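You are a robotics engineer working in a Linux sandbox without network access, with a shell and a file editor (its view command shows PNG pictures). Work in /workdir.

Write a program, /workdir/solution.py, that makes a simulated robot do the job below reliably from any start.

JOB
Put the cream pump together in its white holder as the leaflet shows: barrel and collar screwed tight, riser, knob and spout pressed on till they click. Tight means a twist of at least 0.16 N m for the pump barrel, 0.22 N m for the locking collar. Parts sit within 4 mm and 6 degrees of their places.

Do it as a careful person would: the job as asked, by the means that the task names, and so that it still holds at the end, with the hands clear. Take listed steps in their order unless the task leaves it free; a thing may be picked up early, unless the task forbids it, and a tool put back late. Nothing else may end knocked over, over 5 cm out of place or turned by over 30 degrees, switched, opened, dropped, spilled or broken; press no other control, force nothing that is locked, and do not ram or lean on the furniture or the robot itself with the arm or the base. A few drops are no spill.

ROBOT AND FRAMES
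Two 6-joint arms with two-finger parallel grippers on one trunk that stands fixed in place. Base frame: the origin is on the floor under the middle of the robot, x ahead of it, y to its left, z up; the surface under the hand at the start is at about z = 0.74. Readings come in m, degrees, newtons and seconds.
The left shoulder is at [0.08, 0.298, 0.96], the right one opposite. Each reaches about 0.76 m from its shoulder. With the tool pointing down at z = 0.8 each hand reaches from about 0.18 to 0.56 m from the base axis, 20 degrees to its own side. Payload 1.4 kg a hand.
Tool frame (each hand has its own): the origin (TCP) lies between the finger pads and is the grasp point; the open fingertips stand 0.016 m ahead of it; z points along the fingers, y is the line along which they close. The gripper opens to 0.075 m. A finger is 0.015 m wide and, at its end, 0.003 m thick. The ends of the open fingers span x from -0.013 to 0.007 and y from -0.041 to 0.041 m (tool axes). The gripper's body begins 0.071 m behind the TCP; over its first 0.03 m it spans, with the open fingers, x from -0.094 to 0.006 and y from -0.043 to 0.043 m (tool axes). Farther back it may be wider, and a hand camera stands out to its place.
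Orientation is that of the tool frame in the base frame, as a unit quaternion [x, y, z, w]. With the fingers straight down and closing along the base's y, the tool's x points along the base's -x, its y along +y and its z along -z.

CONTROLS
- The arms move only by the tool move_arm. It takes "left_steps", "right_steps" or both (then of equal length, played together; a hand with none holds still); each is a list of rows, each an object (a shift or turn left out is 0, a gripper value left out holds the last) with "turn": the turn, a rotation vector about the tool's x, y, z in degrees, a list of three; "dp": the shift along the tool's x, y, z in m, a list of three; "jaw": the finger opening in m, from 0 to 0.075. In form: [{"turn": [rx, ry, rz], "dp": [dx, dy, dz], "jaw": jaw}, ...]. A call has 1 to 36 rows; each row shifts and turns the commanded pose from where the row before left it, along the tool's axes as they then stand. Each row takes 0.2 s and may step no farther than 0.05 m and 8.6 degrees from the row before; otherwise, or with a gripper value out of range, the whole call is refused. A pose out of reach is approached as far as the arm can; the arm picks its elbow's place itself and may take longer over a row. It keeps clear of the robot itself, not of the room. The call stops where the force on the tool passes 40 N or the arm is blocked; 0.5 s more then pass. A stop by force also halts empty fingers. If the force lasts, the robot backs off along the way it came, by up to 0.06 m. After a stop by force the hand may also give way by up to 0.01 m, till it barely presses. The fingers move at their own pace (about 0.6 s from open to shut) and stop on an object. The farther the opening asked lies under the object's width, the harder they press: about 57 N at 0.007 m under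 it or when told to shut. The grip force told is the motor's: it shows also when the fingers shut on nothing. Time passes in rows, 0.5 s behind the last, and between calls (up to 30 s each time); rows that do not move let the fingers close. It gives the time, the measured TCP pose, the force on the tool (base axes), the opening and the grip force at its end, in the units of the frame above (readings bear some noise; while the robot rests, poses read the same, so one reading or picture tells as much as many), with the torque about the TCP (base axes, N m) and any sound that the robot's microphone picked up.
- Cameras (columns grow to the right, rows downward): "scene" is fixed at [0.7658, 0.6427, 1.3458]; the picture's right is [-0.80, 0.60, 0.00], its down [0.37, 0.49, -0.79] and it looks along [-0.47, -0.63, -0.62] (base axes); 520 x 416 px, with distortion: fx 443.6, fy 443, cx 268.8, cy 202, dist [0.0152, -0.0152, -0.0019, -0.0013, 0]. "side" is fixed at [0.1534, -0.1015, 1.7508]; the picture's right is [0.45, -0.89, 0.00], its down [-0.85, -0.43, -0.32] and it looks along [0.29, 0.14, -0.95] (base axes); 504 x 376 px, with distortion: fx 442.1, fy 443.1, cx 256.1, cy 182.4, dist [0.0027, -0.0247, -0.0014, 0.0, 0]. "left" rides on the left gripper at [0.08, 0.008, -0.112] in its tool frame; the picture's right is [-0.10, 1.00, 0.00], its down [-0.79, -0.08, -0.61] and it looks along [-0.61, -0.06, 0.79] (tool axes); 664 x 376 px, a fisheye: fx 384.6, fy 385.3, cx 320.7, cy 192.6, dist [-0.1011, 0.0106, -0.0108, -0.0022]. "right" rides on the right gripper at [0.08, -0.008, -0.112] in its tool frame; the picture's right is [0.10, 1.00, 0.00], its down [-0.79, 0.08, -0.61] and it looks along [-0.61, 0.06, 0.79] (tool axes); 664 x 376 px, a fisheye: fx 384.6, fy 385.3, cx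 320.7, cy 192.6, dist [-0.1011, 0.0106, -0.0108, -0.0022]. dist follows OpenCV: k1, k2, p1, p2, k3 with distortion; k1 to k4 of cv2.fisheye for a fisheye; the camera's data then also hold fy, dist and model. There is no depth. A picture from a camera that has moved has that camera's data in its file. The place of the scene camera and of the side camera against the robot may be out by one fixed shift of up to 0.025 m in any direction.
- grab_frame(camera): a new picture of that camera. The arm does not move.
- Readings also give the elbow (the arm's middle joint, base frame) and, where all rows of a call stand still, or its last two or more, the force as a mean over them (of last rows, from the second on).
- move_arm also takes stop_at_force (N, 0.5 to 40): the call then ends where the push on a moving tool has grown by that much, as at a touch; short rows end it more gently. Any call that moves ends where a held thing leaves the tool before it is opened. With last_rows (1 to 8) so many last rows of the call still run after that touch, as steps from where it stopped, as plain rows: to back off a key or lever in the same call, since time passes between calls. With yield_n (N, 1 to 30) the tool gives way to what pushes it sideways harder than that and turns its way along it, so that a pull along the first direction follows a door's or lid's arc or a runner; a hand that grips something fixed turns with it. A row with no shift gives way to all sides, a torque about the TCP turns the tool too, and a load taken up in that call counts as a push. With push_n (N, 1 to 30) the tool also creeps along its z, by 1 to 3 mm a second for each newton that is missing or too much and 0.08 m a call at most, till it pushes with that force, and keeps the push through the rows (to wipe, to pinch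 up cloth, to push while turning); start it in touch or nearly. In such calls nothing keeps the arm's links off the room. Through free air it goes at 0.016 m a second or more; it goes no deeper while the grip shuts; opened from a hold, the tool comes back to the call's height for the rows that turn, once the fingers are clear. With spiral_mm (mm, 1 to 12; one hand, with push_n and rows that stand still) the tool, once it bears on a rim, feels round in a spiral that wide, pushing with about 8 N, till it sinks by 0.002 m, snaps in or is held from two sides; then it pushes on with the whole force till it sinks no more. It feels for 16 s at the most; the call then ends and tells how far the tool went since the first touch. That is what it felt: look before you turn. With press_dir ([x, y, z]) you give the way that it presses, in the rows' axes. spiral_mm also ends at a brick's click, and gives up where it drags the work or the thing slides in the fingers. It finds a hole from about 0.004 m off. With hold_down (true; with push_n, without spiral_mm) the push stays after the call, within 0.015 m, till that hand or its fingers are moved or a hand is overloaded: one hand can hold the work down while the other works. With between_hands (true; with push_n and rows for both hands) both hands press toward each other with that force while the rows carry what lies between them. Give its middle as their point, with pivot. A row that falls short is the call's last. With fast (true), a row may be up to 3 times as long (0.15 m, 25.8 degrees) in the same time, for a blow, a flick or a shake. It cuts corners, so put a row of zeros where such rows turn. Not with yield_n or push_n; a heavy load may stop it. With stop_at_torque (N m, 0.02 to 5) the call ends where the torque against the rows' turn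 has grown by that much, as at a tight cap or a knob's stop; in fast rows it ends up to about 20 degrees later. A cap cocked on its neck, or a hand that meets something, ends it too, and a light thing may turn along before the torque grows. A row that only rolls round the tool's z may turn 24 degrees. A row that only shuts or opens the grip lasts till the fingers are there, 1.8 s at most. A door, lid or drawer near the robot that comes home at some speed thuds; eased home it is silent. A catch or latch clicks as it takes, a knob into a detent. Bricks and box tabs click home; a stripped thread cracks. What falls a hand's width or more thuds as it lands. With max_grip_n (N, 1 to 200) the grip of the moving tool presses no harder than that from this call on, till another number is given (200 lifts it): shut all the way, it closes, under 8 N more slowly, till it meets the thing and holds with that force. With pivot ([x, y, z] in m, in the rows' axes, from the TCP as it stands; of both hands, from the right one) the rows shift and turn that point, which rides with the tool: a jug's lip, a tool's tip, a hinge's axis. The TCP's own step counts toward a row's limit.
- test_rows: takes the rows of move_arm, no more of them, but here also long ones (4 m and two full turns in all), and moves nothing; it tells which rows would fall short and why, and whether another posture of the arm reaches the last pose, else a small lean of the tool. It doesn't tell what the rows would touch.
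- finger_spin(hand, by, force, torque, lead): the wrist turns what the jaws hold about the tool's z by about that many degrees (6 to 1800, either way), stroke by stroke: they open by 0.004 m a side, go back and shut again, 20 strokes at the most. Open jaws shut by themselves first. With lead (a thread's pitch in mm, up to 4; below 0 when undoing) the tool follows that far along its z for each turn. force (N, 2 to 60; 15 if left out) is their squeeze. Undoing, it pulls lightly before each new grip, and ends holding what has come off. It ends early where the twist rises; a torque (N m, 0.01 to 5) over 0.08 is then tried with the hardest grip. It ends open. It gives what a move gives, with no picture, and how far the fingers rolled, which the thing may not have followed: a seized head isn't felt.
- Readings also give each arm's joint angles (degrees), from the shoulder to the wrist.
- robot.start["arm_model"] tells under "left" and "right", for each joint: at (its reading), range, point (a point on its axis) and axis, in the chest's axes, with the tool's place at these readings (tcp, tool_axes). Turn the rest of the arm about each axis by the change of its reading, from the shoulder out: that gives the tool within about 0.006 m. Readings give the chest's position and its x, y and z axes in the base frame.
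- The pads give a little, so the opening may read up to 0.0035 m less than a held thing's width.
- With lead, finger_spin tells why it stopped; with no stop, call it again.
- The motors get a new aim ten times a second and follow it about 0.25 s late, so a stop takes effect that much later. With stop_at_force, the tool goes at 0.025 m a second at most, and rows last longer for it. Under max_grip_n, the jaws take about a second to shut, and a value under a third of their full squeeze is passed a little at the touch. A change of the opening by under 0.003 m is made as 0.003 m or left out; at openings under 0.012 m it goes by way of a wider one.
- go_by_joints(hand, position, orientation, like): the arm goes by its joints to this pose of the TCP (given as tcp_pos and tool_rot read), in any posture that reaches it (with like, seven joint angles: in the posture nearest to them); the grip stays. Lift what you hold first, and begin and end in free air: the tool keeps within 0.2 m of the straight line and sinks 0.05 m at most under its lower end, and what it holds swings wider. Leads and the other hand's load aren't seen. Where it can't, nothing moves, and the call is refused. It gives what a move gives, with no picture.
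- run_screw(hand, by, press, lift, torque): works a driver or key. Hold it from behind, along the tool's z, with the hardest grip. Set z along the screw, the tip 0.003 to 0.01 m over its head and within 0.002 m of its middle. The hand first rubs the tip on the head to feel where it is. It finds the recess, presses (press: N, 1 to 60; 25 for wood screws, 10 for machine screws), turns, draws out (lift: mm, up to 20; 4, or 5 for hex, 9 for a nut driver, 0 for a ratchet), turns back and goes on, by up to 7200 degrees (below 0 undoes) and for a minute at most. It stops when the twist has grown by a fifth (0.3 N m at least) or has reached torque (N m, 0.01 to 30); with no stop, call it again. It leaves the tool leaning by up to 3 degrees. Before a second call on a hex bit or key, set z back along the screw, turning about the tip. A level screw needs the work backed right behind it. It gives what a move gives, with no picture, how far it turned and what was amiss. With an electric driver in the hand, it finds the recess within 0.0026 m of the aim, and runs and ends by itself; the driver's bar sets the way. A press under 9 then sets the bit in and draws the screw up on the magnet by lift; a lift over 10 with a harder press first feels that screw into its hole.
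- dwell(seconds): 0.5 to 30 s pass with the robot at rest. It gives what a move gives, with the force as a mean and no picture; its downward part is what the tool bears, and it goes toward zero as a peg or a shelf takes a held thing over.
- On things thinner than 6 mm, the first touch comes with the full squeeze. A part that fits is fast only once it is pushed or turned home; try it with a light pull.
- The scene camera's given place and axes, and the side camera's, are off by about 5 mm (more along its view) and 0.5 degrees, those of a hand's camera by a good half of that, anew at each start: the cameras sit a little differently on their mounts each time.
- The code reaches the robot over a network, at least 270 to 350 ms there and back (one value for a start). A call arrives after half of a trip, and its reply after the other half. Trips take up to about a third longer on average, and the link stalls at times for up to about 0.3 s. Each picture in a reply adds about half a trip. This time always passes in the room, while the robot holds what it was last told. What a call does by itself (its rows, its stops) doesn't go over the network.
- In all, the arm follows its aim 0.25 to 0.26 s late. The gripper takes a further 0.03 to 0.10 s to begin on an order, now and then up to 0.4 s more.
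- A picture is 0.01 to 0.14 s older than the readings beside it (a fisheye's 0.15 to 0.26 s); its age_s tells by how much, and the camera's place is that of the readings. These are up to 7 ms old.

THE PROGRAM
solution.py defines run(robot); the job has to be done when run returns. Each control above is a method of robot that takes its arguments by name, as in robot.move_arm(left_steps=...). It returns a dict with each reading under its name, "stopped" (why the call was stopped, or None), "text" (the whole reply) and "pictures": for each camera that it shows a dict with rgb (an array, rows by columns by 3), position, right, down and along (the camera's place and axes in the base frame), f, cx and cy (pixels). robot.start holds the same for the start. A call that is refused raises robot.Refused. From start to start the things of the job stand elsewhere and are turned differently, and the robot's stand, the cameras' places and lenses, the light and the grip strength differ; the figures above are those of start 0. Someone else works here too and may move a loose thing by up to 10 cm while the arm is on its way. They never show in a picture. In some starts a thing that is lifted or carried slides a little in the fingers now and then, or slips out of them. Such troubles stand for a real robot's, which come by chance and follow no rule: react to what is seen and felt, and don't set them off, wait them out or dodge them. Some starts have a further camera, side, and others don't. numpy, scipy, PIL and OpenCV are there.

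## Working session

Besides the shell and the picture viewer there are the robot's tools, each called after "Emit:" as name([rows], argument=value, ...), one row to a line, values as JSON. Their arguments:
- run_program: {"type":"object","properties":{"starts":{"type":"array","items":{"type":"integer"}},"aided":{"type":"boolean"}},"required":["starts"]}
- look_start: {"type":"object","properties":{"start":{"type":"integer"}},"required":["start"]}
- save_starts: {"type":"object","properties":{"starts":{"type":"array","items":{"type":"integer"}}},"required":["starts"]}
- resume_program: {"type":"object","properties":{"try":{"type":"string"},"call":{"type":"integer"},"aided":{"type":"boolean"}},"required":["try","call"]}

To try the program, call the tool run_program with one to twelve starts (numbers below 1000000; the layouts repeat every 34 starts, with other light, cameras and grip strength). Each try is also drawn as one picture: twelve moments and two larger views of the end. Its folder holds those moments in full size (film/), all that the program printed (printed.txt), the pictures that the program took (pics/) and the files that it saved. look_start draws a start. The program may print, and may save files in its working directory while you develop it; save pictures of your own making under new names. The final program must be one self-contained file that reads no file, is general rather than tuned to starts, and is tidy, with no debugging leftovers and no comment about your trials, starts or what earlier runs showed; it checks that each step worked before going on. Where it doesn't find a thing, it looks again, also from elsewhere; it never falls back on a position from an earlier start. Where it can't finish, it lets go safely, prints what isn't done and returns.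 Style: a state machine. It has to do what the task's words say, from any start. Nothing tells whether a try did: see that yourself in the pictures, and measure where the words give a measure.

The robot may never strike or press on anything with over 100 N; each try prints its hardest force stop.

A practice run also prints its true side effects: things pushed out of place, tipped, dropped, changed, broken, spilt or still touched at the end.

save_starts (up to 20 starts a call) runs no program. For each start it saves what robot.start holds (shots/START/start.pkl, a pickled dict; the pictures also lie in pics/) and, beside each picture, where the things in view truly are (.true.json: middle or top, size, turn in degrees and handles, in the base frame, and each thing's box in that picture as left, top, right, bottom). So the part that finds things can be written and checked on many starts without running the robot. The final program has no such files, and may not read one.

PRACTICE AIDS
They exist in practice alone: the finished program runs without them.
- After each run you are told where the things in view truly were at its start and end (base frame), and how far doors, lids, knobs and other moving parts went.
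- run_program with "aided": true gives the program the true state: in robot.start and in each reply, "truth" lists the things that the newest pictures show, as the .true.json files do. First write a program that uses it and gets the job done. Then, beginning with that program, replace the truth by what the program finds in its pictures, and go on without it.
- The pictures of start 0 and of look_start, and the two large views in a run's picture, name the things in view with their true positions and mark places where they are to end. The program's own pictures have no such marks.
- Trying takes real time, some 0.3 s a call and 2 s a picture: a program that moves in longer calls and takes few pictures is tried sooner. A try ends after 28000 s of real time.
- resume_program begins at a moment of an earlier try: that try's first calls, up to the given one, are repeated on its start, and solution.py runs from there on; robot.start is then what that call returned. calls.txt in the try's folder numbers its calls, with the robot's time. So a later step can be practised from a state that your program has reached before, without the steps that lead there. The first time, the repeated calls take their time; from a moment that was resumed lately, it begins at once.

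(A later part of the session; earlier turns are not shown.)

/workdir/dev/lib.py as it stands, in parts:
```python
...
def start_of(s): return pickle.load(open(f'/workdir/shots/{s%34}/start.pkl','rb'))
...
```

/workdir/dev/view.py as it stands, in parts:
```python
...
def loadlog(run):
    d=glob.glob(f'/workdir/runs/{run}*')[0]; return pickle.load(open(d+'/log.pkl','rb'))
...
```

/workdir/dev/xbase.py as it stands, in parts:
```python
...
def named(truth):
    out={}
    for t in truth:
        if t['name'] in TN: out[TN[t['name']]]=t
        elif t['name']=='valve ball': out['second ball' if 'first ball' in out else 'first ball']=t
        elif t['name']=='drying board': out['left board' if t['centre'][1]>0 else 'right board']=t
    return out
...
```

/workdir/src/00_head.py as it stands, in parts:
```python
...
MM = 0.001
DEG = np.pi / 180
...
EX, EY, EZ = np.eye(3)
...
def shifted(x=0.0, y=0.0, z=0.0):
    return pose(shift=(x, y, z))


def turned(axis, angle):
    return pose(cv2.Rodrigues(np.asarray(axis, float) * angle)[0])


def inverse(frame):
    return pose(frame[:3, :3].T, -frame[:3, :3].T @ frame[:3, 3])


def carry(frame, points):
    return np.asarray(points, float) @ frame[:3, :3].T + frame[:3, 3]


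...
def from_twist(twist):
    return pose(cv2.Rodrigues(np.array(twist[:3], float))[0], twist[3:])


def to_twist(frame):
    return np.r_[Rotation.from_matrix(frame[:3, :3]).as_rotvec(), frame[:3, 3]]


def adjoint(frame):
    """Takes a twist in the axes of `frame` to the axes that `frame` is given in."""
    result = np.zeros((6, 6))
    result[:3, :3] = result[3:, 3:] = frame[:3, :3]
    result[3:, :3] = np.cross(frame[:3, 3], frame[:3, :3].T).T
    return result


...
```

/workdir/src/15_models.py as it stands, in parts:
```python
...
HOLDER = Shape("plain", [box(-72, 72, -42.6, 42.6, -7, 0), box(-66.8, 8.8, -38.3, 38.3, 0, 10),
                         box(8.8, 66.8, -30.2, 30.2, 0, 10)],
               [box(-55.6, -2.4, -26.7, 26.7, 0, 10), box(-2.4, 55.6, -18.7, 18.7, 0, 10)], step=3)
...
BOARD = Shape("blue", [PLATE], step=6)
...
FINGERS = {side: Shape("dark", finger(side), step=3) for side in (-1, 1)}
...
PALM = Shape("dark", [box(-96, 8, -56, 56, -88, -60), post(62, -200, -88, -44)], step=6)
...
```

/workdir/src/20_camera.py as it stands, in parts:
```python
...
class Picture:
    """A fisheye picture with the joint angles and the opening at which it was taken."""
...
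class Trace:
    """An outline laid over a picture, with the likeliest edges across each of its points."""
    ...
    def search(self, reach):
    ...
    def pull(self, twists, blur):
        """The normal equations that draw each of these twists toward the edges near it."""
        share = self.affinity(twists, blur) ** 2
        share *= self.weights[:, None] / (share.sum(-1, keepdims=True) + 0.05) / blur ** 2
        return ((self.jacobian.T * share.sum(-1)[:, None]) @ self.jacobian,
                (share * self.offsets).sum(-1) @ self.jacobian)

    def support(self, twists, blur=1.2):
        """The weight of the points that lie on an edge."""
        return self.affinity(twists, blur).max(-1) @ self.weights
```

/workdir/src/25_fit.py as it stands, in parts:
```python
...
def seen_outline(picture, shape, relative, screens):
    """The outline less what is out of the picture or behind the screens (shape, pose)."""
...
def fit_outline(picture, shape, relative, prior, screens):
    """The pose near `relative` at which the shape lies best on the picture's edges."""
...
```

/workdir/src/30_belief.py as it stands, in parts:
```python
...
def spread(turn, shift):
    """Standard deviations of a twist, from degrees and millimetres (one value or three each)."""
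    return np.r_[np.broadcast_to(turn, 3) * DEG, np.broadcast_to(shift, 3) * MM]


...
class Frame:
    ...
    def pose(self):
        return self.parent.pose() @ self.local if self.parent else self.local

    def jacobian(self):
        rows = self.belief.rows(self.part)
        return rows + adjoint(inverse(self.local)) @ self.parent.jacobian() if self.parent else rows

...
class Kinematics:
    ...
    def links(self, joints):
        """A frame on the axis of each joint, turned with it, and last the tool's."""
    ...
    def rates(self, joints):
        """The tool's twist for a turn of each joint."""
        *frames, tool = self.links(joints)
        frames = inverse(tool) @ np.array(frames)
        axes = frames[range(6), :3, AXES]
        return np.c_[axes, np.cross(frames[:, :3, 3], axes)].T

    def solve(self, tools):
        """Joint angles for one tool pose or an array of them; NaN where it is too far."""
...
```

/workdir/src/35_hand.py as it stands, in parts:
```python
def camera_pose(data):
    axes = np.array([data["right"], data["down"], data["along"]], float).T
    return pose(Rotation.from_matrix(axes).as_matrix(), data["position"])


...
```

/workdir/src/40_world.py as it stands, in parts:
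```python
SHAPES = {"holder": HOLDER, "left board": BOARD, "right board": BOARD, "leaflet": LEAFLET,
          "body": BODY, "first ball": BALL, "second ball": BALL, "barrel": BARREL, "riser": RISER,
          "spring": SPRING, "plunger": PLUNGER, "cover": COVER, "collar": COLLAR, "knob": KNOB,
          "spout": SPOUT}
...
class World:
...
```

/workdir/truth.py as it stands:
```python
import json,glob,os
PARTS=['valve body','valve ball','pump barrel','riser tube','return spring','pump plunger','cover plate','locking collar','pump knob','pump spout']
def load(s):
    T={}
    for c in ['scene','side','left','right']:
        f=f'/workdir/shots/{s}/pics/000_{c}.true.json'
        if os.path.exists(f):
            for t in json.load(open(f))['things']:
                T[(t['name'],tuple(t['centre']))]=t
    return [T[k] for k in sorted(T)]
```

View /workdir/tmp/a.png

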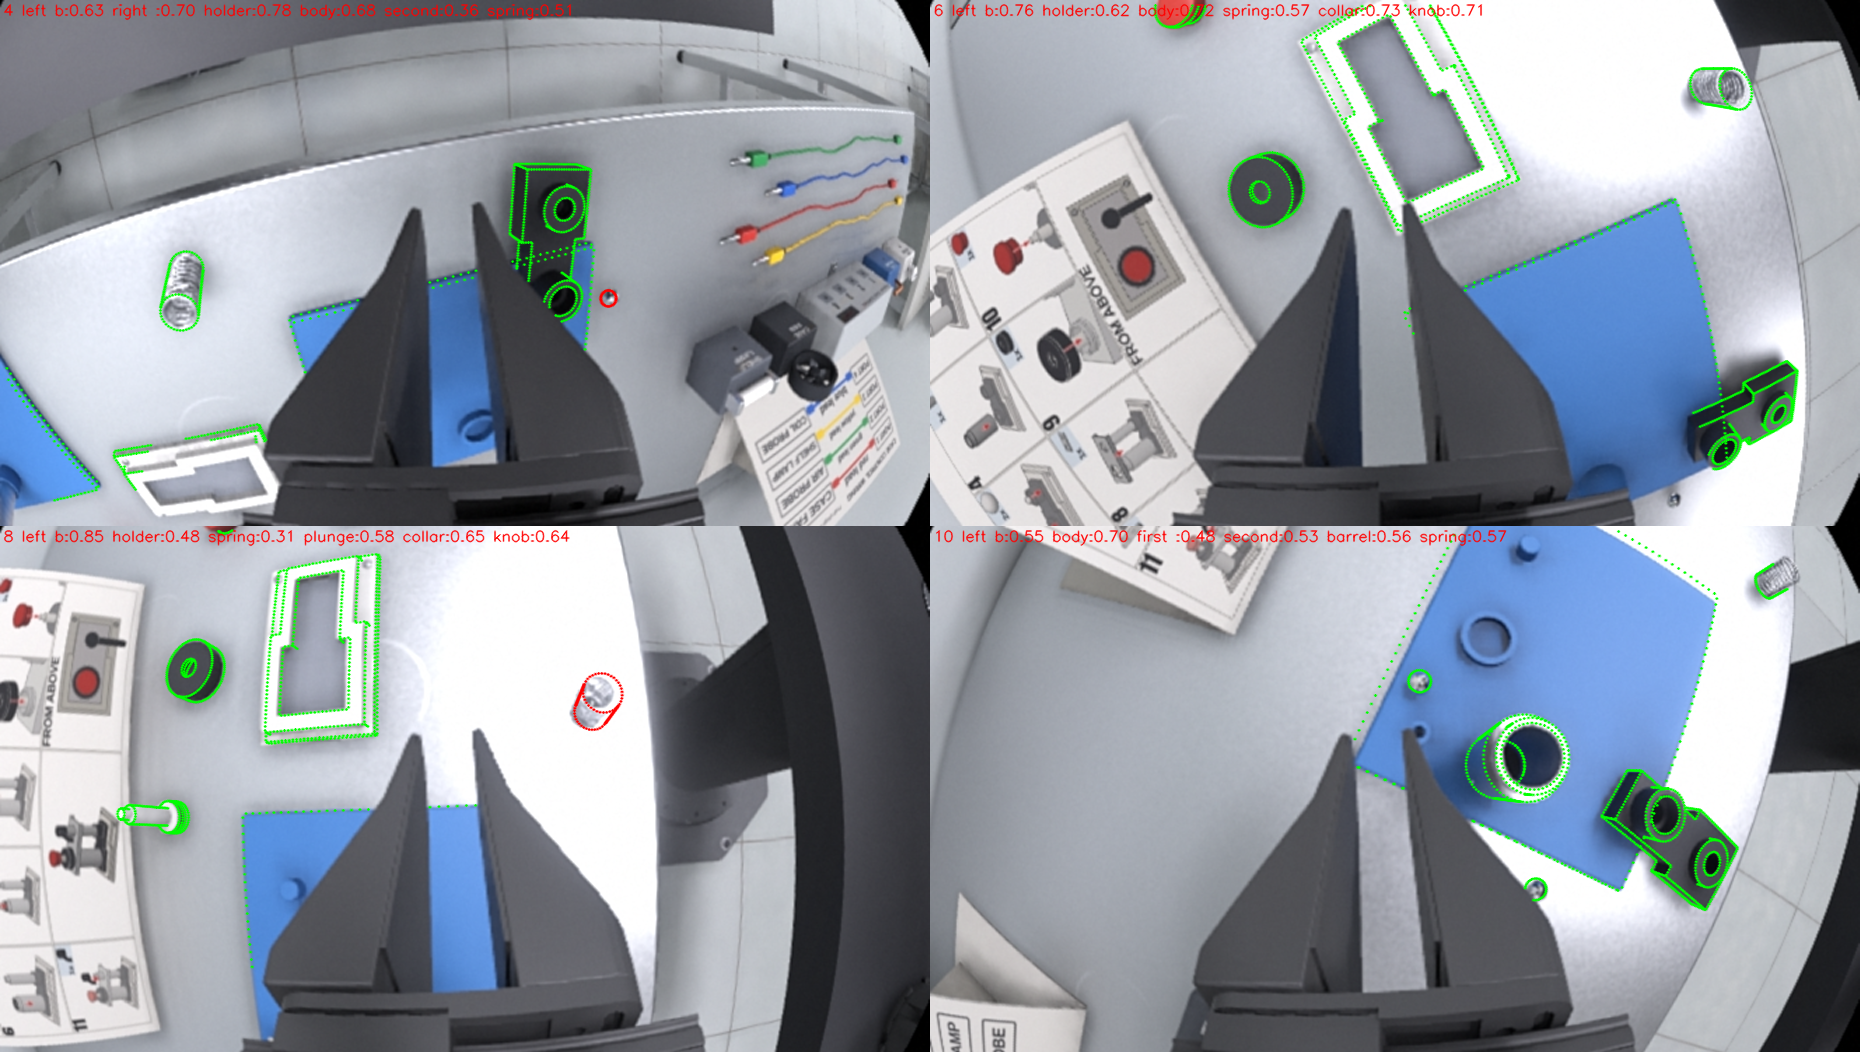

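```bash
cd /workdir/dev && cat > t16.py <<'E'
from view import *
L=loadlog('008'); W=World(start_of(0))
def rel(a,b): return to_twist(inverse(a)@b)/spread(1,1)
last=None
for e in L:
    if e[0]!='call': continue
    if e[2]=='move_arm': last=e[4]
    elif e[1]<60:
        n,p=next(iter(e[4]['pictures'].items())); h=W.hands[n]
        if last is None: continue
        r=pose(Rotation.from_quat(last[n+'_tool_rot']).as_matrix(),last[n+'_tcp_pos']); q=h.kinematics.solve(camera_pose(p)@inverse(h.mount))
        ja=np.array(last[n+'_joint angles'])
        print(e[1],n[0],rel(r,camera_pose(p)@inverse(h.mount)).round(1),p.get('age_s'),(q/DEG).round(1),ja)
print(e[4].keys(), e[4]['text'][:500])
E
python t16.py
```

```text
2 l [-0.  -0.  -0.  -0.1 -0.1 -0. ] 0.224 [-5.2 17.5 89.1 73.1 -0.2 -5. ] [ 5.1 17.4  0.  89.2 73.  90.2  5. ]
4 l [ 0.   0.1 -0.  -0.6 -0.1  0. ] 0.251 [-39.6   5.6 110.   79.9  -9.7 -44.2] [ 39.6   5.4   0.  110.1  79.9  99.7  44.3]
6 l [ 0.  -0.1 -0.  -0.8 -0.3 -0. ] 0.236 [-19.9  36.9  67.2  62.1  21.2 -88.6] [20.  36.8  0.  67.3 61.9 68.7 88.7]
8 l [-0.1  0.2 -0.  -0.3 -0.7 -0.2] 0.246 [ -4.4   3.2 120.8  42.9  42.1 -99.9] [  4.6   3.    0.  120.9  42.9  48.2 100.1]
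10 l [-0.  -0.1 -0.1 -1.6 -0.7  0.1] 0.237 [ 26.2  33.9  81.4  58.5  36.7 -94.6] [-26.1  33.7   0.   81.5  58.3  53.2  94.7]
13 l [ 0.   0.  -0.  -0.5 -0.1 -0.3] 0.22 [  5.9  34.   66.3  77.7 -19.7  95.4] [ -6.   33.9   0.   66.4  77.5 109.7 -95.5]
15 l [-0.1 -0.1  0.1 -0.7 -0.5 -0.4] 0.224 [-29.9  33.7  82.7  61.8 -39.   95.4] [ 29.8  33.8   0.   82.7  61.6 129.1 -95.4]
17 l [ 0.1 -0.  -0.  -0.7 -0.4  0.7] 0.244 [ -9.9 -19.2 137.4  47.4 -38.7  89.8] [  9.9 -19.1   0.  137.3  47.4 128.7 -89.9]
19 l [ 0.  -0.2  0.1 -0.7 -1.  -0. ] 0.248 [-39.9 -28.5 152.5  22.2 -34.9  94. ] [ 39.8 -28.3   0.  152.3  22.1 125.  -94.1]
22 r [ 0.  -0.  -0.  -0.3 -0.3  0.2] 0.18 [-21.1   5.8 103.5  70.9   0.5 -20.8] [-21.1   5.8   0.  103.5  70.9  90.5 -20.8]
24 r [ 0.  -0.   0.  -0.  -0.2 -0.2] 0.173 [ 40.2   5.3 110.1  80.1   9.6  45. ] [ 40.2   5.3   0.  110.1  80.1  99.6  45.1]
26 r [-0.1 -0.1  0.   0.7  0.5 -0.1] 0.193 [ 19.7  38.6  64.3  64.2 -20.3  92. ] [19.6 38.4  0.  64.7 64.  69.6 91.8]
28 r [ 0.1 -0.1  0.1  1.3 -0.5  0.4] 0.192 [  5.2   3.5 121.7  42.6 -40.3 102.9] [  5.    3.6   0.  121.8  42.6  49.6 102.6]
30 r [ 0.  -0.1  0.1  0.6 -0.5  0.9] 0.183 [-25.2  33.5  82.4  57.8 -35.7  98. ] [-25.4  33.6   0.   82.3  57.9  54.2  97.8]
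33 r [-0.2 -0.1 -0.  -0.2 -0.9  0.2] 0.173 [ -5.1  33.9  67.7  77.1  20.2 -92.4] [ -5.1  33.5   0.   68.3  76.7 110.3 -92.4]
35 r [ 0.1 -0.1 -0.   0.7 -1.5 -0.1] 0.2 [ 30.   33.9  82.6  61.4  39.4 -92.3] [ 30.1  33.7   0.   83.2  61.1 129.5 -92.2]
37 r [-0.  -0.1  0.   0.1 -1.4 -0.3] 0.18 [ 10.7 -17.  137.5  46.5  39.7 -86.6] [ 10.7 -17.2   0.  137.8  46.4 129.8 -86.6]
39 r [-0.1 -0.2  0.   0.1 -1.7  0.4] 0.184 [ 40.4 -26.6 151.7  21.9  35.5 -91.4] [ 40.6 -26.9   0.  152.1  21.8 125.8 -91.2]
42 l [-0.   0.   0.   0.1 -0.2 -0.1] 0.223 [  2.1   1.  144.5   4.3  -1.   -4.8] [ -2.1   1.1   0.  144.5   4.2  90.9   4.7]
47 l [-0.1  0.   0.  -0.5 -0.   0.2] 0.228 [  1.5   6.  145.2  -1.8  -2.5  -5. ] [ -1.6   6.    0.  145.3  -1.9  92.5   5. ]
52 l [ 0.  -0.1 -0.  -0.1  0.1 -0.1] 0.224 [  1.5   8.7 146.   -5.1  -3.1  -5.4] [ -1.5   8.7   0.  146.1  -5.2  93.    5.4]
55 l [ 0.  -0.  -0.  -0.2 -0.4  0.1] 0.251 [  1.6   2.9 143.7   3.4  -3.   -5.4] [ -1.7   2.8   0.  143.7   3.4  93.    5.4]
58 l [ 0.  -0.1 -0.1 -0.3 -0.3 -0. ] 0.246 [-36.5  64.9  42.9  54.5  12.7  35.8] [ 36.5  64.9   0.   42.8  54.6  77.4 -35.9]
59 r [ 0.3  0.   0.1  0.6 -0.6  0.8] 0.172 [ 28.8  23.3 150.9 -53.5  -8.8  73.8] [ 28.7  23.1   0.  150.9 -53.5  81.1  73.7]Traceback (most recent call last):
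  File "/workdir/dev/t16.py", line 14, in <module>
    print(e[4].keys(), e[4]['text'][:500])
          ~^^^
IndexError: tuple index out of range
```

```bash
cd /workdir/dev && cat > free.py <<'E'
from view import *
def camfit(p,C0,things,scr,sd=(3,12),starts=150):
    "free fit of the camera pose to several things at known poses; scr in the camera frame"
    C=C0; rng=np.random.default_rng(0)
    for reach,n,k in ((45,starts,1),(12,30,0.15),(4,1,0),(3,1,0)):
        T=[]
        for sh,pl in things:
            if reach>20 and sh.radius<0.05: continue
            rel=inverse(C)@pl
            o=seen_outline(p,sh,rel,scr+[(s,inverse(C)@q) for s,q in things if q is not pl])
            if len(o)<5: continue
            t=Trace(p,sh,o,rel); t.search(reach); t.jacobian=-t.jacobian@adjoint(inverse(rel)); T.append(t)
        if not T: return None
        piv=adjoint(shifted(z=0.15)); Lc=piv*spread(*sd); K=np.linalg.inv(Lc@Lc.T)
        x=rng.normal(size=(n,6))@Lc.T*k; x[0]=0
        for blur in np.geomspace(max(1.2,reach/6),0.7,7):
            H,g=map(sum,zip(*[t.pull(x,blur) for t in T])); x=np.linalg.solve(H+K,g[...,None])[...,0]
        s=sum(t.support(x) for t in T); b=s.argmax(); C=C@from_twist(x[b])
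    return C,H[b],s[b],sum(t.weights.sum() for t in T)
def things_of(s,holder=None):
    out=[]
    for n,t in named(load(s)).items():
        R=turned(EZ,t['yaw']*DEG)
        if 'board' in n: out.append((BOARD,shifted(*t['centre'][:2],0.748)@R))
        elif t['tilt']<2 and n in('collar','knob','plunger','body','spout'): out.append((SHAPES[n],shifted(*t['centre'])@R@shifted(*-SHAPES[n].centre)))
    if holder is not None: out.append((HOLDER,holder))
    return out
def entries(run):
    L=loadlog(run); out=[]; gap={}; prev={}
    for e in L:
        if isinstance(e,dict): out.append((e['cam'],e['pic'],e['r'][e['cam']+'_finger_gap']))
        elif e[0]=='call':
            if e[2]=='grab_frame':
                n,p=next(iter(e[4]['pictures'].items())); out.append((n,{**p,'rgb':cv2.imdecode(p['rgb'],1)},gap.get(n,0.075)))
            else: gap={n:e[4][n+'_finger_gap'] for n in('left','right')}
    return out
if __name__=='__main__':
    run=sys.argv[1]; s=int(run.split('start')[1]); W=World(start_of(s)); out=[]
    TH=things_of(s,shifted(0.487,0.0012,0.747)@turned(EZ,-90*DEG) if s==0 else None)
    for i,(n,pic,gap) in enumerate(entries(run)[:int(sys.argv[2])]):
        h=W.hands[n]; C0=camera_pose(pic); q=h.kinematics.solve(C0@inverse(h.mount)); p=Picture(pic,q,gap)
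        scr=[(sh,inverse(h.mount)@pl) for sh,pl in [(PALM,np.eye(4))]+[(FINGERS[k],shifted(y=k*gap/2)) for k in(-1,1)]]
        r=camfit(p,C0,TH,scr)
        if r is None: continue
        C,H,sup,exp=r; out.append(dict(i=i,hand=n,q=q,C=C,H=H,sup=sup,exp=exp,mount=h.mount))
        dq=h.kinematics.solve(C@inverse(h.mount))-q; J=adjoint(inverse(h.mount))@h.kinematics.rates(q); sd=np.sqrt(np.diag(np.linalg.inv(J.T@H@J+1e-3*np.eye(6))))
        print(i,n[0],(q/DEG).round().astype(int),'dq',(dq/DEG).round(1),'sd %.2f'%(sd.max()/DEG),'%.2f %.0f'%(sup/exp,exp))
    pickle.dump(out,open(f'/workdir/tmp/free_{run}.pkl','wb'))
E
python free.py 008_start0 18 > ../tmp/o1 & python free.py 004_start0 60 > ../tmp/o2; wait; cat ../tmp/o1 ../tmp/o2
```

```text
0 l [-5 17 89 73  0 -5] dq [-1.4  1.7 -2.   2.9 -1.4 -1.3] sd 0.31 0.67 274
1 l [-40   6 110  80 -10 -44] dq [-1.7  1.2  1.8 -0.4 -2.2 -3.1] sd 0.54 0.62 83
2 l [-20  37  67  62  21 -89] dq [ 0.2  0.9  0.3  1.4 -0.8  0.7] sd 0.54 0.62 269
3 l [  -4    3  121   43   42 -100] dq [-1.7  1.6 -1.   1.3 -2.1 -1.3] sd 0.54 0.69 237
4 l [ 26  34  81  58  37 -95] dq [-1.2  3.  -4.6  4.6  0.1 -1. ] sd 1.77 0.82 99
5 l [  6  34  66  78 -20  95] dq [-0.   2.4 -4.1  4.4 -0.1  0.2] sd 9.50 0.71 38
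6 l [-30  34  83  62 -39  95] dq [ 1.   3.8 -5.1  4.5 -0.3  2. ] sd 0.41 0.61 143
7 l [-10 -19 137  47 -39  90] dq [ 0.5  5.3 -4.5  3.3  0.1  1.7] sd 1.81 0.61 66
8 l [-40 -28 153  22 -35  94] dq [ 1.4  4.3 -0.8 -0.6 -0.3  2.7] sd 0.26 0.67 269
9 r [-21   6 103  71   0 -21] dq [ 1.   1.4 -1.8  2.3 -0.1 -1.7] sd 0.29 0.58 241
10 r [ 40   5 110  80  10  45] dq [-1.5  3.3 -1.8  1.1  0.5 -3.9] sd 0.47 0.61 95
11 r [ 20  39  64  64 -20  92] dq [-0.6  0.5  1.3  0.1  0.3 -3.3] sd 0.37 0.56 304
12 r [  5   3 122  43 -40 103] dq [ 0.8  1.2  1.1 -1.3  0.9 -1.9] sd 0.35 0.64 253
13 r [-25  34  82  58 -36  98] dq [ 0.3  0.3  0.4  0.4 -0.3 -2. ] sd 0.40 0.69 139
14 r [ -5  34  68  77  20 -92] dq [  1.5   7.9 -13.6  10.1   1.4  -1.2] sd 2.99 0.55 49
15 r [ 30  34  83  61  39 -92] dq [ 0.3  3.6 -3.4  3.3  0.9 -2.2] sd 0.32 0.59 156
16 r [ 11 -17 137  47  40 -87] dq [ 1.3  3.7 -1.2  1.4  0.6 -1.1] sd 0.69 0.73 98
17 r [ 40 -27 152  22  36 -91] dq [-0.1  5.2 -0.9 -1.4  0.6 -3.4] sd 0.24 0.61 303
0 l [ 6 21 85 76 16 -7] dq [-1.6  1.5 -2.3  2.8 -1.2 -1.6] sd 0.34 0.64 286
1 l [-12  12  90  75   4 -85] dq [ 0.2  3.2 -3.4  3.9 -0.5  0.6] sd 0.68 0.67 191
2 l [-11  18 100  55  -7  89] dq [-0.1  4.4 -5.7  5.6 -0.3  0.8] sd 0.33 0.70 149
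3 l [ 4 30 76 78 11 81] dq [-1.8  1.4 -2.6  3.1 -1.1 -1.8] sd 0.47 0.63 194
4 l [ -2  22  91  65   8 -95] dq [ 0.   3.6 -4.6  4.9 -0.3  0.4] sd 0.89 0.67 94
5 l [-11 -13 120  54 -10  25] dq [-0.2  2.  -0.9  2.  -0.5  0.1] sd 0.27 0.60 183
6 l [ -8  16  99  61   2 -70] dq [-0.5  2.7 -2.8  3.4 -1.   0.1] sd 0.42 0.66 196
7 l [-19 -12 130  40 -17  11] dq [ 0.3  1.7 -0.   1.  -0.6  0.5] sd 0.21 0.59 204
8 l [ -9  14  89  68   2 -79] dq [-0.3  3.5 -3.9  4.2 -0.7  0.3] sd 0.86 0.69 115
9 l [-32 -23 135  45 -20 -85] dq [-0.5  2.5  0.3  0.7 -1.7  0.2] sd 0.39 0.60 157
10 l [ -4   1 118  44   2  74] dq [-1.6  3.  -2.4  2.7 -1.2 -0.8] sd 0.43 0.71 159
11 l [-18  18  92  62 -14  83] dq [ 0.2  5.5 -7.1  6.3 -0.2  1.1] sd 0.47 0.73 163
12 l [-17  15  92  69 -15 104] dq [ 0.7  5.1 -6.3  5.6  0.3  1.6] sd 0.41 0.70 173
13 l [  0  -4 118  53  12  -8] dq [-0.9  1.7 -0.9  1.9 -0.7 -0.6] sd 0.18 0.62 310
14 l [-12   8 106  56  -7   7] dq [-0.1  2.2 -1.8  2.7 -0.6  0.1] sd 0.25 0.65 231
15 l [ -5  30  82  66   2 -73] dq [-0.5  4.4 -6.3  6.  -0.9 -0.2] sd 0.66 0.64 125
16 l [-23  16  96  65 -12 -14] dq [ 0.2  2.3 -2.   2.9 -1.   0.1] sd 0.25 0.63 255
17 l [  2  28  79  75  15 -68] dq [-0.6  5.2 -7.6  6.6 -0.3  0. ] sd 0.92 0.69 132
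18 l [-36   2 114  45   7 -55] dq [ 0.5  2.7 -1.4  2.5 -1.1  1. ] sd 0.21 0.57 342
19 l [-48  53  47  81 -16 -88] dq [ 1.4  3.9 -5.2  4.9 -1.1  1.6] sd 0.39 0.57 357
20 l [ -25   48   66   71   24 -100] dq [ 0.5  1.   0.3  0.7 -0.9  1.5] sd 0.32 0.58 290
21 l [-48   5 114  34  -4 -74] dq [ 2.6  2.4 -0.3  1.3  0.5  3.3] sd 0.24 0.57 336
22 l [-38  43  59  74   2  44] dq [-0.7  2.2 -1.2  1.8 -2.6 -0.5] sd 0.71 0.60 285
23 l [-49  38  82  50 -10  81] dq [-0.1  2.8 -1.5  2.3 -2.7  0.6] sd 0.19 0.57 281
24 l [-22  28  83  65  20  39] dq [ 0.   2.8 -3.1  3.6 -0.7  0.3] sd 0.31 0.59 315
25 l [-48  51  50  79  -9  27] dq [ 0.1  2.6 -0.9  1.  -2.4  0.1] sd 0.88 0.60 288
26 l [-48  22 100  41  -6  33] dq [ 0.4  4.3 -2.4  1.7 -2.1  0.9] sd 0.34 0.64 256
27 l [-29  49  57  74  18 -84] dq [ 1.6  2.6 -2.   2.8  0.1  1.9] sd 0.53 0.60 282
28 l [-29  15  96  54  12 -23] dq [ 0.5  2.4 -2.   3.  -1.1  0.9] sd 0.29 0.60 345
29 l [-38  26  89  52   5 -98] dq [2.2 1.5 0.7 0.7 0.3 2.9] sd 0.29 0.58 288
30 r [-12  23  87  72 -19 -78] dq [ 1.5  3.1 -3.8  3.  -0.2 -1.6] sd 0.23 0.56 257
31 r [ -1  17  88  80 -11  75] dq [-0.1  1.8 -1.5  1.7  0.3 -2.5] sd 0.60 0.65 124
32 r [ -9   8 105  60 -21  98] dq [ 0.7  1.5 -0.7  1.3  0.6 -1.9] sd 0.49 0.70 111
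33 r [ -31   19   97   72  -26 -105] dq [ 2.2  1.9 -2.1  1.8 -0.6 -1. ] sd 0.24 0.49 284
34 r [-10  23  80  79 -14 -73] dq [ 1.3  3.5 -4.2  3.2 -0.3 -1.8] sd 0.29 0.58 247
35 r [ 27  18  89  74  22 -73] dq [ 0.3  4.1 -4.   3.3  0.1 -2.4] sd 0.37 0.67 137
36 r [ 6 26 88 69 -5 95] dq [ 0.1  2.4 -2.7  2.9  0.5 -2.3] sd 0.38 0.64 117
37 r [  9   2 110  60   2   4] dq [-0.1  2.7 -2.   1.6 -0.  -2.9] sd 0.25 0.56 251
38 r [ -3  15  96  70 -13  31] dq [ 0.6  1.5 -1.   0.8  0.4 -2.4] sd 0.32 0.59 303
39 r [ 34   0 113  63  15  80] dq [-1.2  2.1 -1.   1.3  0.3 -4.1] sd 0.22 0.62 274
40 r [14 12 96 73 10 21] dq [-0.3  2.8 -2.6  2.   0.3 -3. ] sd 0.31 0.62 277
41 r [ 19  15  91  70  14 -81] dq [ 0.5  3.5 -3.4  3.2  0.2 -2.1] sd 0.36 0.66 147
42 r [ 13   8  97  72   2 -36] dq [ 0.4  4.9 -5.1  3.7 -0.  -3.1] sd 0.40 0.64 229
43 r [-14  -9 127  54 -18 -14] dq [ 1.   1.3 -0.3  0.3 -0.  -1.5] sd 0.17 0.49 276
44 r [  0  14  98  67 -10  91] dq [ 0.1  1.8 -1.4  2.   0.4 -2.4] sd 0.51 0.67 106
45 r [ 28  22  84  82  24 -66] dq [ 0.3  4.1 -4.2  3.5  0.2 -2. ] sd 0.43 0.68 153
46 r [ -6   7 107  59 -15 108] dq [ 0.7  0.8  0.2  0.9  0.6 -2.2] sd 0.63 0.66 109
47 r [ 23  35  77  81  17 -41] dq [-0.2  5.  -6.5  4.7 -0.  -2.3] sd 0.59 0.66 121
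48 r [48 49 51 78 19  8] dq [-0.9  4.5 -5.5  3.2  0.6 -4.4] sd 0.61 0.54 325
49 r [41 27 95 45  9 72] dq [-1.2  2.8 -1.9  1.5  0.8 -3.8] sd 0.15 0.51 377
50 r [49 45 67 67 17 36] dq [-2.1  1.6 -0.1 -1.  -0.1 -6.4] sd 0.25 0.53 349
51 r [ 46  16 104  42   7 -36] dq [-0.3  3.7 -3.8  3.3  0.1 -3.3] sd 0.32 0.56 267
52 r [46 32 65 76 11 -5] dq [-0.5  2.4 -1.5  1.3  0.5 -3.4] sd 0.60 0.56 276
53 r [ 24  43  69  65 -21 -72] dq [ 0.3  4.1 -5.8  4.6 -0.2 -2.8] sd 0.23 0.50 302
54 r [ 26  39  61  78 -18 100] dq [-0.6 -1.8  6.  -3.2  0.8 -3.4] sd 0.53 0.58 308
55 r [ 20  30  89  54 -30 -50] dq [ 0.3  3.7 -4.8  3.9 -0.1 -2.7] sd 0.24 0.51 259
56 r [ 38  37  77  61  -3 -40] dq [-0.4  3.5 -4.   3.1 -0.1 -3.7] sd 0.40 0.54 257
57 r [ 29  40  75  57 -17  32] dq [-1.4  3.  -2.   0.9 -0.3 -5.1] sd 0.23 0.53 344
58 r [ 32  36  63  71 -15 112] dq [-0.6 -2.9  8.3 -4.8  1.  -3.9] sd 0.60 0.56 305
59 r [ 29  42  68  65 -13  70] dq [-0.5  1.4 -0.2  0.7  1.  -3. ] sd 0.25 0.55 364
```

```bash
cd /workdir/dev && python - <<'E'
import re
s=open('free.py').read()
s=s.replace("    return C,H[b],s[b],sum(t.weights.sum() for t in T)","""    per=[]
    for k,(sh,pl) in enumerate(things):
        rel=inverse(C)@pl; f=fit_outline(p,sh,rel,np.diag(spread(0.4,0.7)**2),scr+[(s_,inverse(C)@q) for s_,q in things if q is not pl])
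        if f and f.share>0.45 and f.expected>10: per.append((k,f.relative,f.information,f.share,f.expected))
    return C,H[b],s[b],sum(t.weights.sum() for t in T),per""")
s=s.replace("C,H,sup,exp=r; out.append(dict(","C,H,sup,exp,per=r; out.append(dict(per=per,")
s=s.replace("pickle.dump(out,open","pickle.dump((out,[(next(k for k,v in SHAPES.items() if v is sh),pl) for sh,pl in TH]),open")
open('free.py','w').write(s)
E
(python free.py 008_start0 18 > ../tmp/o1; python free.py 004_start17 60 > ../tmp/o3; python free.py 006_start0 60 > ../tmp/o5 )& (python free.py 004_start0 60 > ../tmp/o2;  python free.py 005_start0 200 > ../tmp/o4); wait; wc -l ../tmp/o?; awk 'NR%4==0' ../tmp/o4
```

```text
   18 ../tmp/o1
   60 ../tmp/o2
   60 ../tmp/o3
   52 ../tmp/o4
    0 ../tmp/o5
  190 total
3 l [-22   3 135  42 -32 -87] dq [-0.9  3.2 -3.3  5.2 -0.6 -2.2] sd 2.59 0.42 71
7 l [ -17   30  108   22  -35 -101] dq [ 1.7  1.7 -2.3  2.6  1.3  3. ] sd 1.55 0.66 56
11 l [ 27  43  86  66  29 102] dq [-0.5  3.3 -5.2  4.9  0.7  0.2] sd 0.29 0.44 208
15 l [-26  16 125  30  29  32] dq [ 0.5  2.5 -2.3  3.1 -0.9  0.4] sd 0.22 0.56 182
19 l [-20  32 100   7  -7  -1] dq [ 0.4  2.8 -3.7  4.7 -0.3  0.8] sd 0.22 0.62 204
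23 l [  1   2 128  26 -14 -73] dq [ 0.1  2.7 -1.8  2.1  0.2  0.8] sd 2.73 0.56 59
27 l [-33  51  74  23 -17 -70] dq [ 1.   3.  -3.9  3.9 -0.4  2.4] sd 0.20 0.63 208
31 l [-50  39  92  39 -31 -87] dq [ 2.   2.3 -2.3  2.9 -0.4  3.1] sd 0.14 0.56 369
35 r [  9  -6 157   1  21  51] dq [ 0.4  2.2 -2.4  3.6  0.5 -1.7] sd 0.45 0.53 109
39 r [  9  40  64  76   0 -24] dq [-0.1  5.9 -8.7  5.8 -0.4 -3.1] sd 0.37 0.53 216
43 r [26 45 79 35 28 77] dq [-1.4  2.3 -2.9  2.3  0.  -4.5] sd 0.30 0.60 109
47 r [-13  56  57  80 -28 -80] dq [ 0.9  4.3 -7.6  5.4 -0.4 -2.2] sd 0.21 0.53 266
51 r [49 41 92 33 34 72] dq [-1.1  5.3 -7.9  6.   0.6 -3. ] sd 0.14 0.44 414Traceback (most recent call last):
  File "/workdir/dev/free.py", line 44, in <module>
    for i,(n,pic,gap) in enumerate(entries(run)[:int(sys.argv[2])]):
                                   ~~~~~~~^^^^^
  File "/workdir/dev/free.py", line 35, in entries
    if isinstance(e,dict): out.append((e['cam'],e['pic'],e['r'][e['cam']+'_finger_gap']))
                                                         ~~~~~~^^^^^^^^^^^^^^^^^^^^^^^^
KeyError: 'scene_finger_gap'
```

```bash
cd /workdir/dev && cat > reg.py <<'E'
from lib import *
import scipy.linalg as sl
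def data(s):
    D=[]
    for run in {0:['004_start0','005_start0','008_start0'],17:['004_start17']}.get(s,[s]):
        out,TH=pickle.load(open(f'/workdir/tmp/free_{run}.pkl','rb')); prev={}
        for e in out:
            q0=prev.get(e['hand'],e['q']); e['dir']=np.tanh((e['q']-q0)/(1.5*DEG)); prev[e['hand']]=e['q']; e['run']=run; D.append(e)
    return D,TH
def loads(K,q):
    _, shoulder, elbow, wrist, yaw, roll, tool = K.links(q)
    masses = [(carry(tool, (-0.04, 0, -0.11)), 1.0), (0.4 * elbow[:3, 3] + 0.6 * wrist[:3, 3], 1.0),(0.5 * shoulder[:3, 3] + 0.5 * elbow[:3, 3], 1.4)]
    hinges = (shoulder, 1, 3), (elbow, 1, 2), (wrist, 1, 1), (yaw, 0, 1),(roll,2,1)
    return np.r_[0,[np.cross(EZ, sum(mass * (point - frame[:3, 3]) for point, mass in masses[:count]))@ frame[:3, axis] for frame, axis, count in hinges]]
def terms(name,K,e):
    "6 x k joint influence (scaled by prior sd)"
    q=e['q']; t=loads(K,q); I=np.eye(6)
    if name=='off': return I*3*DEG
    if name=='sag': return I[:,1:5]*(t-[0,.7,.38,0,0,0])[1:5]*np.array([3,6,10,10])*DEG
    if name=='gain': return I*(q-np.array([0,20,100,50,0,0])*DEG)*0.02
    if name=='sin': return np.c_[I*np.sin(q),I*np.cos(q)]*1*DEG
    if name=='sin2': return np.c_[I*np.sin(2*q),I*np.cos(2*q)]*0.5*DEG
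    if name=='dir': return I*e['dir']*0.3*DEG
    if name=='sign': return I[:,3:]*np.tanh(t/0.01)[3:]*0.5*DEG
    if name.startswith('gain'): j=int(name[4])-1; return (I*(q-np.array([0,20,100,50,0,0])*DEG)*0.02)[:,j:j+1]
    return np.zeros((6,0))
GEO={'base':0,'l1':1,'l2':2,'l3':3,'l4':4,'l5':5}
def fk(K,q,geo):
    F=K.links(q); prev=np.eye(4); T=np.eye(4); out=[]
    for i,f in enumerate(F):
        if i==0: T=shifted(*K.base)@from_twist(geo[0])@shifted(*-K.base)@f
        else: T=T@from_twist(geo[i])@inverse(prev)@f if i<6 else T@inverse(prev)@f
        prev=f; out.append(T)
    return out
def solve(s,model,play=0.15,verbose=False,slk=1.0,only=None):
    D,TH=data(s); Ks={'left':Kinematics(1),'right':Kinematics(-1)}
    nj=sum(terms(m,Ks['left'],D[0]).shape[1] for m in model); geos=[GEO[m] for m in model if m in GEO]
    na=nj+6+6*len(geos); no=6*len(TH); n=no+2*na; x=np.zeros(n); u=np.zeros((len(D),6))
    so=np.concatenate([spread((.1,.1,.5),(.4,.4,.2)) if nm!='holder' else spread((.1,.1,1),(2,2,.7)) for nm,_ in TH]); sm=spread(0.3,3); sg=spread(0.7,3)
    for e in D: e['F']=np.concatenate([terms(m,Ks[e['hand']],e) for m in model],1)
    for it in range(5):
        A=np.eye(n); b=-x.copy(); cost=x@x; logdet=0; back=[]; chis=[]
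        for i,e in enumerate(D):
            K=Ks[e['hand']]; a=no+(na if e['hand']=='right' else 0); geo=np.zeros((6,6))
            for k,g in enumerate(geos): geo[g]=x[a+nj+6+6*k:a+nj+12+6*k]*sg
            q=e['q']+e['F']@x[a:a+nj]+u[i]*play*DEG; Fr=fk(K,q,geo); m=e['mount']@from_twist(x[a+nj:a+nj+6]*sm); C=Fr[-1]@m
            Jq=adjoint(inverse(m))@K.rates(q); JC=np.zeros((6,n+6)); JC[:,a:a+nj]=Jq@e['F']; JC[:,a+nj:a+nj+6]=np.diag(sm); JC[:,n:]=Jq*play*DEG
            for k,g in enumerate(geos): JC[:,a+nj+6+6*k:a+nj+12+6*k]=adjoint(inverse(C)@(Fr[g-1] if g else shifted(*K.base)))*sg
            H=np.zeros((n+6,n+6)); H[n:,n:]=np.eye(6); g_=np.r_[np.zeros(n),-u[i]]; cost+=u[i]@u[i]; ci=[]
            for k,rel,info,share,ex in e['per']:
                if only and TH[k][0] not in only: continue
                O=TH[k][1]@from_twist(x[6*k:6*k+6]*so[6*k:6*k+6]); pr=inverse(C)@O; r=to_twist(inverse(pr)@rel)
                J=-adjoint(inverse(pr))@JC; J[:,6*k:6*k+6]+=np.diag(so[6*k:6*k+6]); sh=SHAPES[TH[k][0]]
                tw=inverse(pr)[:3,3]-sh.centre; S=np.diag(spread(0.2,0.1)**2); S[3:,3:]+=np.outer(tw,tw)*(0.2*MM/sh.radius)**2
                Wt=np.linalg.solve(np.eye(6)+info@S*slk**2,info); c=r@Wt@r; w=1/(1+c/20) if it>1 else 1
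                H+=w*J.T@Wt@J; g_+=w*J.T@Wt@r; cost+=20*np.log(1+c/20); ci.append(c)
            Hi=np.linalg.inv(H[n:,n:]); A+=H[:n,:n]-H[:n,n:]@Hi@H[n:,:n]; b+=g_[:n]-H[:n,n:]@Hi@g_[n:]; back.append((Hi,H[n:,:n],g_[n:])); logdet+=np.linalg.slogdet(H[n:,n:])[1]; chis.append(ci)
        dx=np.linalg.solve(A,b); x+=dx
        for i,(Hi,B,g_) in enumerate(back): u[i]+=Hi@(g_-B@dx)
    ev=cost+logdet+np.linalg.slogdet(A)[1]
    if verbose:
        for h,a in(('left',no),('right',no+na)):
            k=a
            for m in model:
                w=terms(m,Ks[h],D[0]).shape[1]
                if w: print('  ',h[0],m,x[k:k+w].round(2)); k+=w
            print('  ',h[0],'mount',(x[k:k+6]*sm/spread(1,1)).round(2)); k+=6
            for g in geos: print('  ',h[0],'geo',g,(x[k:k+6]*sg/spread(1,1)).round(2)); k+=6
        for k,(nm,_) in enumerate(TH): print('  ',nm,(x[6*k:6*k+6]*so[6*k:6*k+6]/spread(1,1)).round(1))
    return ev,cost,u*play,D,chis
if __name__=='__main__':
    base=['off','sag']
    for s in (0,17):
        for extra in ([],['gain'],['sin'],['sin2'],['dir'],['sign'],['base'],['l1'],['l2'],['l3'],['l4'],['l5']):
            ev,cost,u,D,chis=solve(s,base+extra); print(s,extra,'%.0f %.0f'%(ev,cost),u.std(0).round(2))
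E
time python reg.py
```

```text
0 [] 6821 4891 [0.22 0.16 0.16 0.12 0.29 0.17]
0 ['gain'] 6428 4440 [0.17 0.15 0.12 0.12 0.25 0.2 ]
0 ['sin'] 6431 4412 [0.17 0.15 0.12 0.12 0.25 0.2 ]
0 ['sin2'] 6453 4430 [0.16 0.15 0.13 0.12 0.25 0.2 ]
0 ['dir'] 6729 4741 [0.21 0.15 0.15 0.12 0.29 0.17]
0 ['sign'] 6827 4879 [0.22 0.16 0.16 0.11 0.29 0.17]
0 ['base'] 5214 3221 [0.15 0.11 0.11 0.12 0.12 0.12]
0 ['l1'] 6478 4510 [0.24 0.15 0.14 0.12 0.29 0.17]
0 ['l2'] 6600 4627 [0.23 0.15 0.13 0.12 0.28 0.16]
0 ['l3'] 6566 4593 [0.23 0.16 0.14 0.12 0.29 0.17]
0 ['l4'] 6678 4711 [0.22 0.17 0.16 0.12 0.29 0.16]
0 ['l5'] 6701 4741 [0.23 0.17 0.17 0.12 0.29 0.16]
17 [] 2005 986 [0.15 0.11 0.09 0.1  0.12 0.1 ]
17 ['gain'] 2017 958 [0.13 0.1  0.08 0.1  0.12 0.11]
17 ['sin'] 2018 945 [0.13 0.1  0.08 0.09 0.12 0.11]
17 ['sin2'] 2016 941 [0.13 0.1  0.08 0.09 0.11 0.11]
17 ['dir'] 2039 973 [0.15 0.1  0.09 0.11 0.12 0.09]
17 ['sign'] 2013 981 [0.15 0.11 0.08 0.1  0.12 0.1 ]
17 ['base'] 1908 856 [0.11 0.09 0.08 0.1  0.09 0.09]
17 ['l1'] 1977 938 [0.14 0.1  0.1  0.1  0.11 0.09]
17 ['l2'] 1999 954 [0.13 0.1  0.09 0.11 0.11 0.1 ]
17 ['l3'] 1994 951 [0.14 0.11 0.09 0.1  0.12 0.09]
17 ['l4'] 1962 922 [0.13 0.1  0.09 0.09 0.11 0.1 ]
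17 ['l5'] 1980 939 [0.15 0.1  0.1  0.1  0.12 0.09]
real	0m10.070s
user	0m10.004s
sys	0m0.060s
```

```bash
cd /workdir/dev && cat > t17.py <<'E'
from reg import *
base=['off','sag','base']
for s in (0,17):
    solve(s,base,verbose=True)
    for play in (0.15,0.08,0.04): ev,cost,u,D,chis=solve(s,base,play); print(s,play,'%.0f %.0f'%(ev,cost),u.std(0).round(2))
    for extra in (['gain'],['sin'],['sin2'],['dir'],['sign'],['l1'],['l2'],['l3'],['l4'],['l5']):
        ev,cost,u,D,chis=solve(s,base+extra); print(s,extra,'%.0f %.0f'%(ev,cost),u.std(0).round(2))
E
python t17.py
```

```text
   l off [ 0.03  0.46 -0.12  1.19  0.08  0.17]
   l sag [0.16 0.08 0.48 0.52]
   l mount [-0.09  0.04  0.03  0.26 -1.33  1.71]
   l geo 0 [ 0.3  -1.49  0.   11.14  0.54 -3.64]
   r off [-0.06  0.32 -0.26  0.98 -0.07 -1.07]
   r sag [ 0.13 -0.12  0.54  0.22]
   r mount [-0.08  0.29  0.27 -3.39  1.04  5.75]
   r geo 0 [-0.37 -0.84 -0.01  7.18  2.16 -3.41]
   left board [ 0.   0.1  0.3  0.9 -0.7  0.2]
   left board [-0.1 -0.1  0.1 -1.6 -0.4 -0.4]
   collar [0.  0.2 0.  0.1 0.  0.4]
   knob [ 0.  -0.   0.  -0.6 -0.4 -0.4]
   plunger [-0.1 -0.1  0.   0.3  0.6  0.3]
   spout [-0.1  0.   0.2  1.  -0.4 -0.2]
   holder [ 0.1 -0.1 -0.  -0.1  0.3 -0.2]
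0 0.15 5214 3221 [0.15 0.11 0.11 0.12 0.12 0.12]
0 0.08 5432 3966 [0.1  0.06 0.07 0.07 0.08 0.07]
0 0.04 6033 5013 [0.07 0.03 0.04 0.04 0.04 0.03]
0 ['gain'] 5179 3129 [0.15 0.11 0.08 0.1  0.12 0.12]
0 ['sin'] 5168 3086 [0.15 0.11 0.08 0.1  0.12 0.11]
0 ['sin2'] 5179 3094 [0.15 0.11 0.08 0.11 0.12 0.11]
0 ['dir'] 5222 3172 [0.14 0.11 0.1  0.11 0.12 0.12]
0 ['sign'] 5207 3197 [0.15 0.11 0.1  0.11 0.12 0.12]
0 ['l1'] 5206 3190 [0.15 0.11 0.1  0.11 0.12 0.12]
0 ['l2'] 5179 3150 [0.15 0.11 0.08 0.1  0.12 0.12]
0 ['l3'] 5200 3173 [0.15 0.11 0.1  0.11 0.11 0.12]
0 ['l4'] 5222 3199 [0.15 0.11 0.1  0.11 0.12 0.12]
0 ['l5'] 5231 3214 [0.15 0.11 0.1  0.12 0.12 0.13]
   l off [ 0.04  0.27 -0.26 -0.01  0.28  0.96]
   l sag [0.39 1.59 0.25 0.76]
   l mount [ 0.06  0.14  0.1   1.62  2.87 -2.23]
   l geo 0 [-0.12 -0.57  0.01 -1.8   0.76 -1.26]
   r off [-0.03  0.21 -0.06 -0.43 -0.12  1.61]
   r sag [0.44 0.71 0.83 0.77]
   r mount [-0.39 -0.06  0.05 -1.35 -0.17 -5.25]
   r geo 0 [-0.25 -0.42 -0.   -5.13 -4.52  1.79]
   left board [-0.2 -0.1  0.   0.8 -0.2  0. ]
   left board [-0.3 -0.1  0.  -1.5 -0.4 -0.3]
   collar [-0.   0.   0.   0.5  0.6  0. ]
   knob [ 0.   0.   0.   0.9 -0.3 -0.2]
   plunger [-0.1 -0.  -0.  -0.2  0.3  0.2]
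   spout [-0.   0.   0.1  0.9 -0.2 -0.1]
   body [-0.   0.  -0.   0.5 -1.3  0.3]
17 0.15 1908 856 [0.11 0.09 0.08 0.1  0.09 0.09]
17 0.08 1885 1062 [0.09 0.05 0.05 0.05 0.06 0.05]
17 0.04 2050 1428 [0.06 0.02 0.03 0.03 0.04 0.03]
17 ['gain'] 1923 832 [0.11 0.09 0.07 0.09 0.09 0.09]
17 ['sin'] 1932 827 [0.11 0.09 0.06 0.09 0.09 0.09]
17 ['sin2'] 1930 823 [0.11 0.09 0.06 0.09 0.08 0.09]
17 ['dir'] 1940 841 [0.1  0.09 0.08 0.1  0.08 0.08]
17 ['sign'] 1913 848 [0.11 0.09 0.07 0.09 0.08 0.08]
17 ['l1'] 1918 852 [0.11 0.09 0.08 0.1  0.09 0.09]
17 ['l2'] 1913 839 [0.11 0.09 0.07 0.08 0.09 0.09]
17 ['l3'] 1926 853 [0.11 0.09 0.08 0.09 0.09 0.08]
17 ['l4'] 1908 841 [0.11 0.09 0.08 0.09 0.09 0.09]
17 ['l5'] 1913 844 [0.11 0.09 0.08 0.09 0.09 0.09]
```

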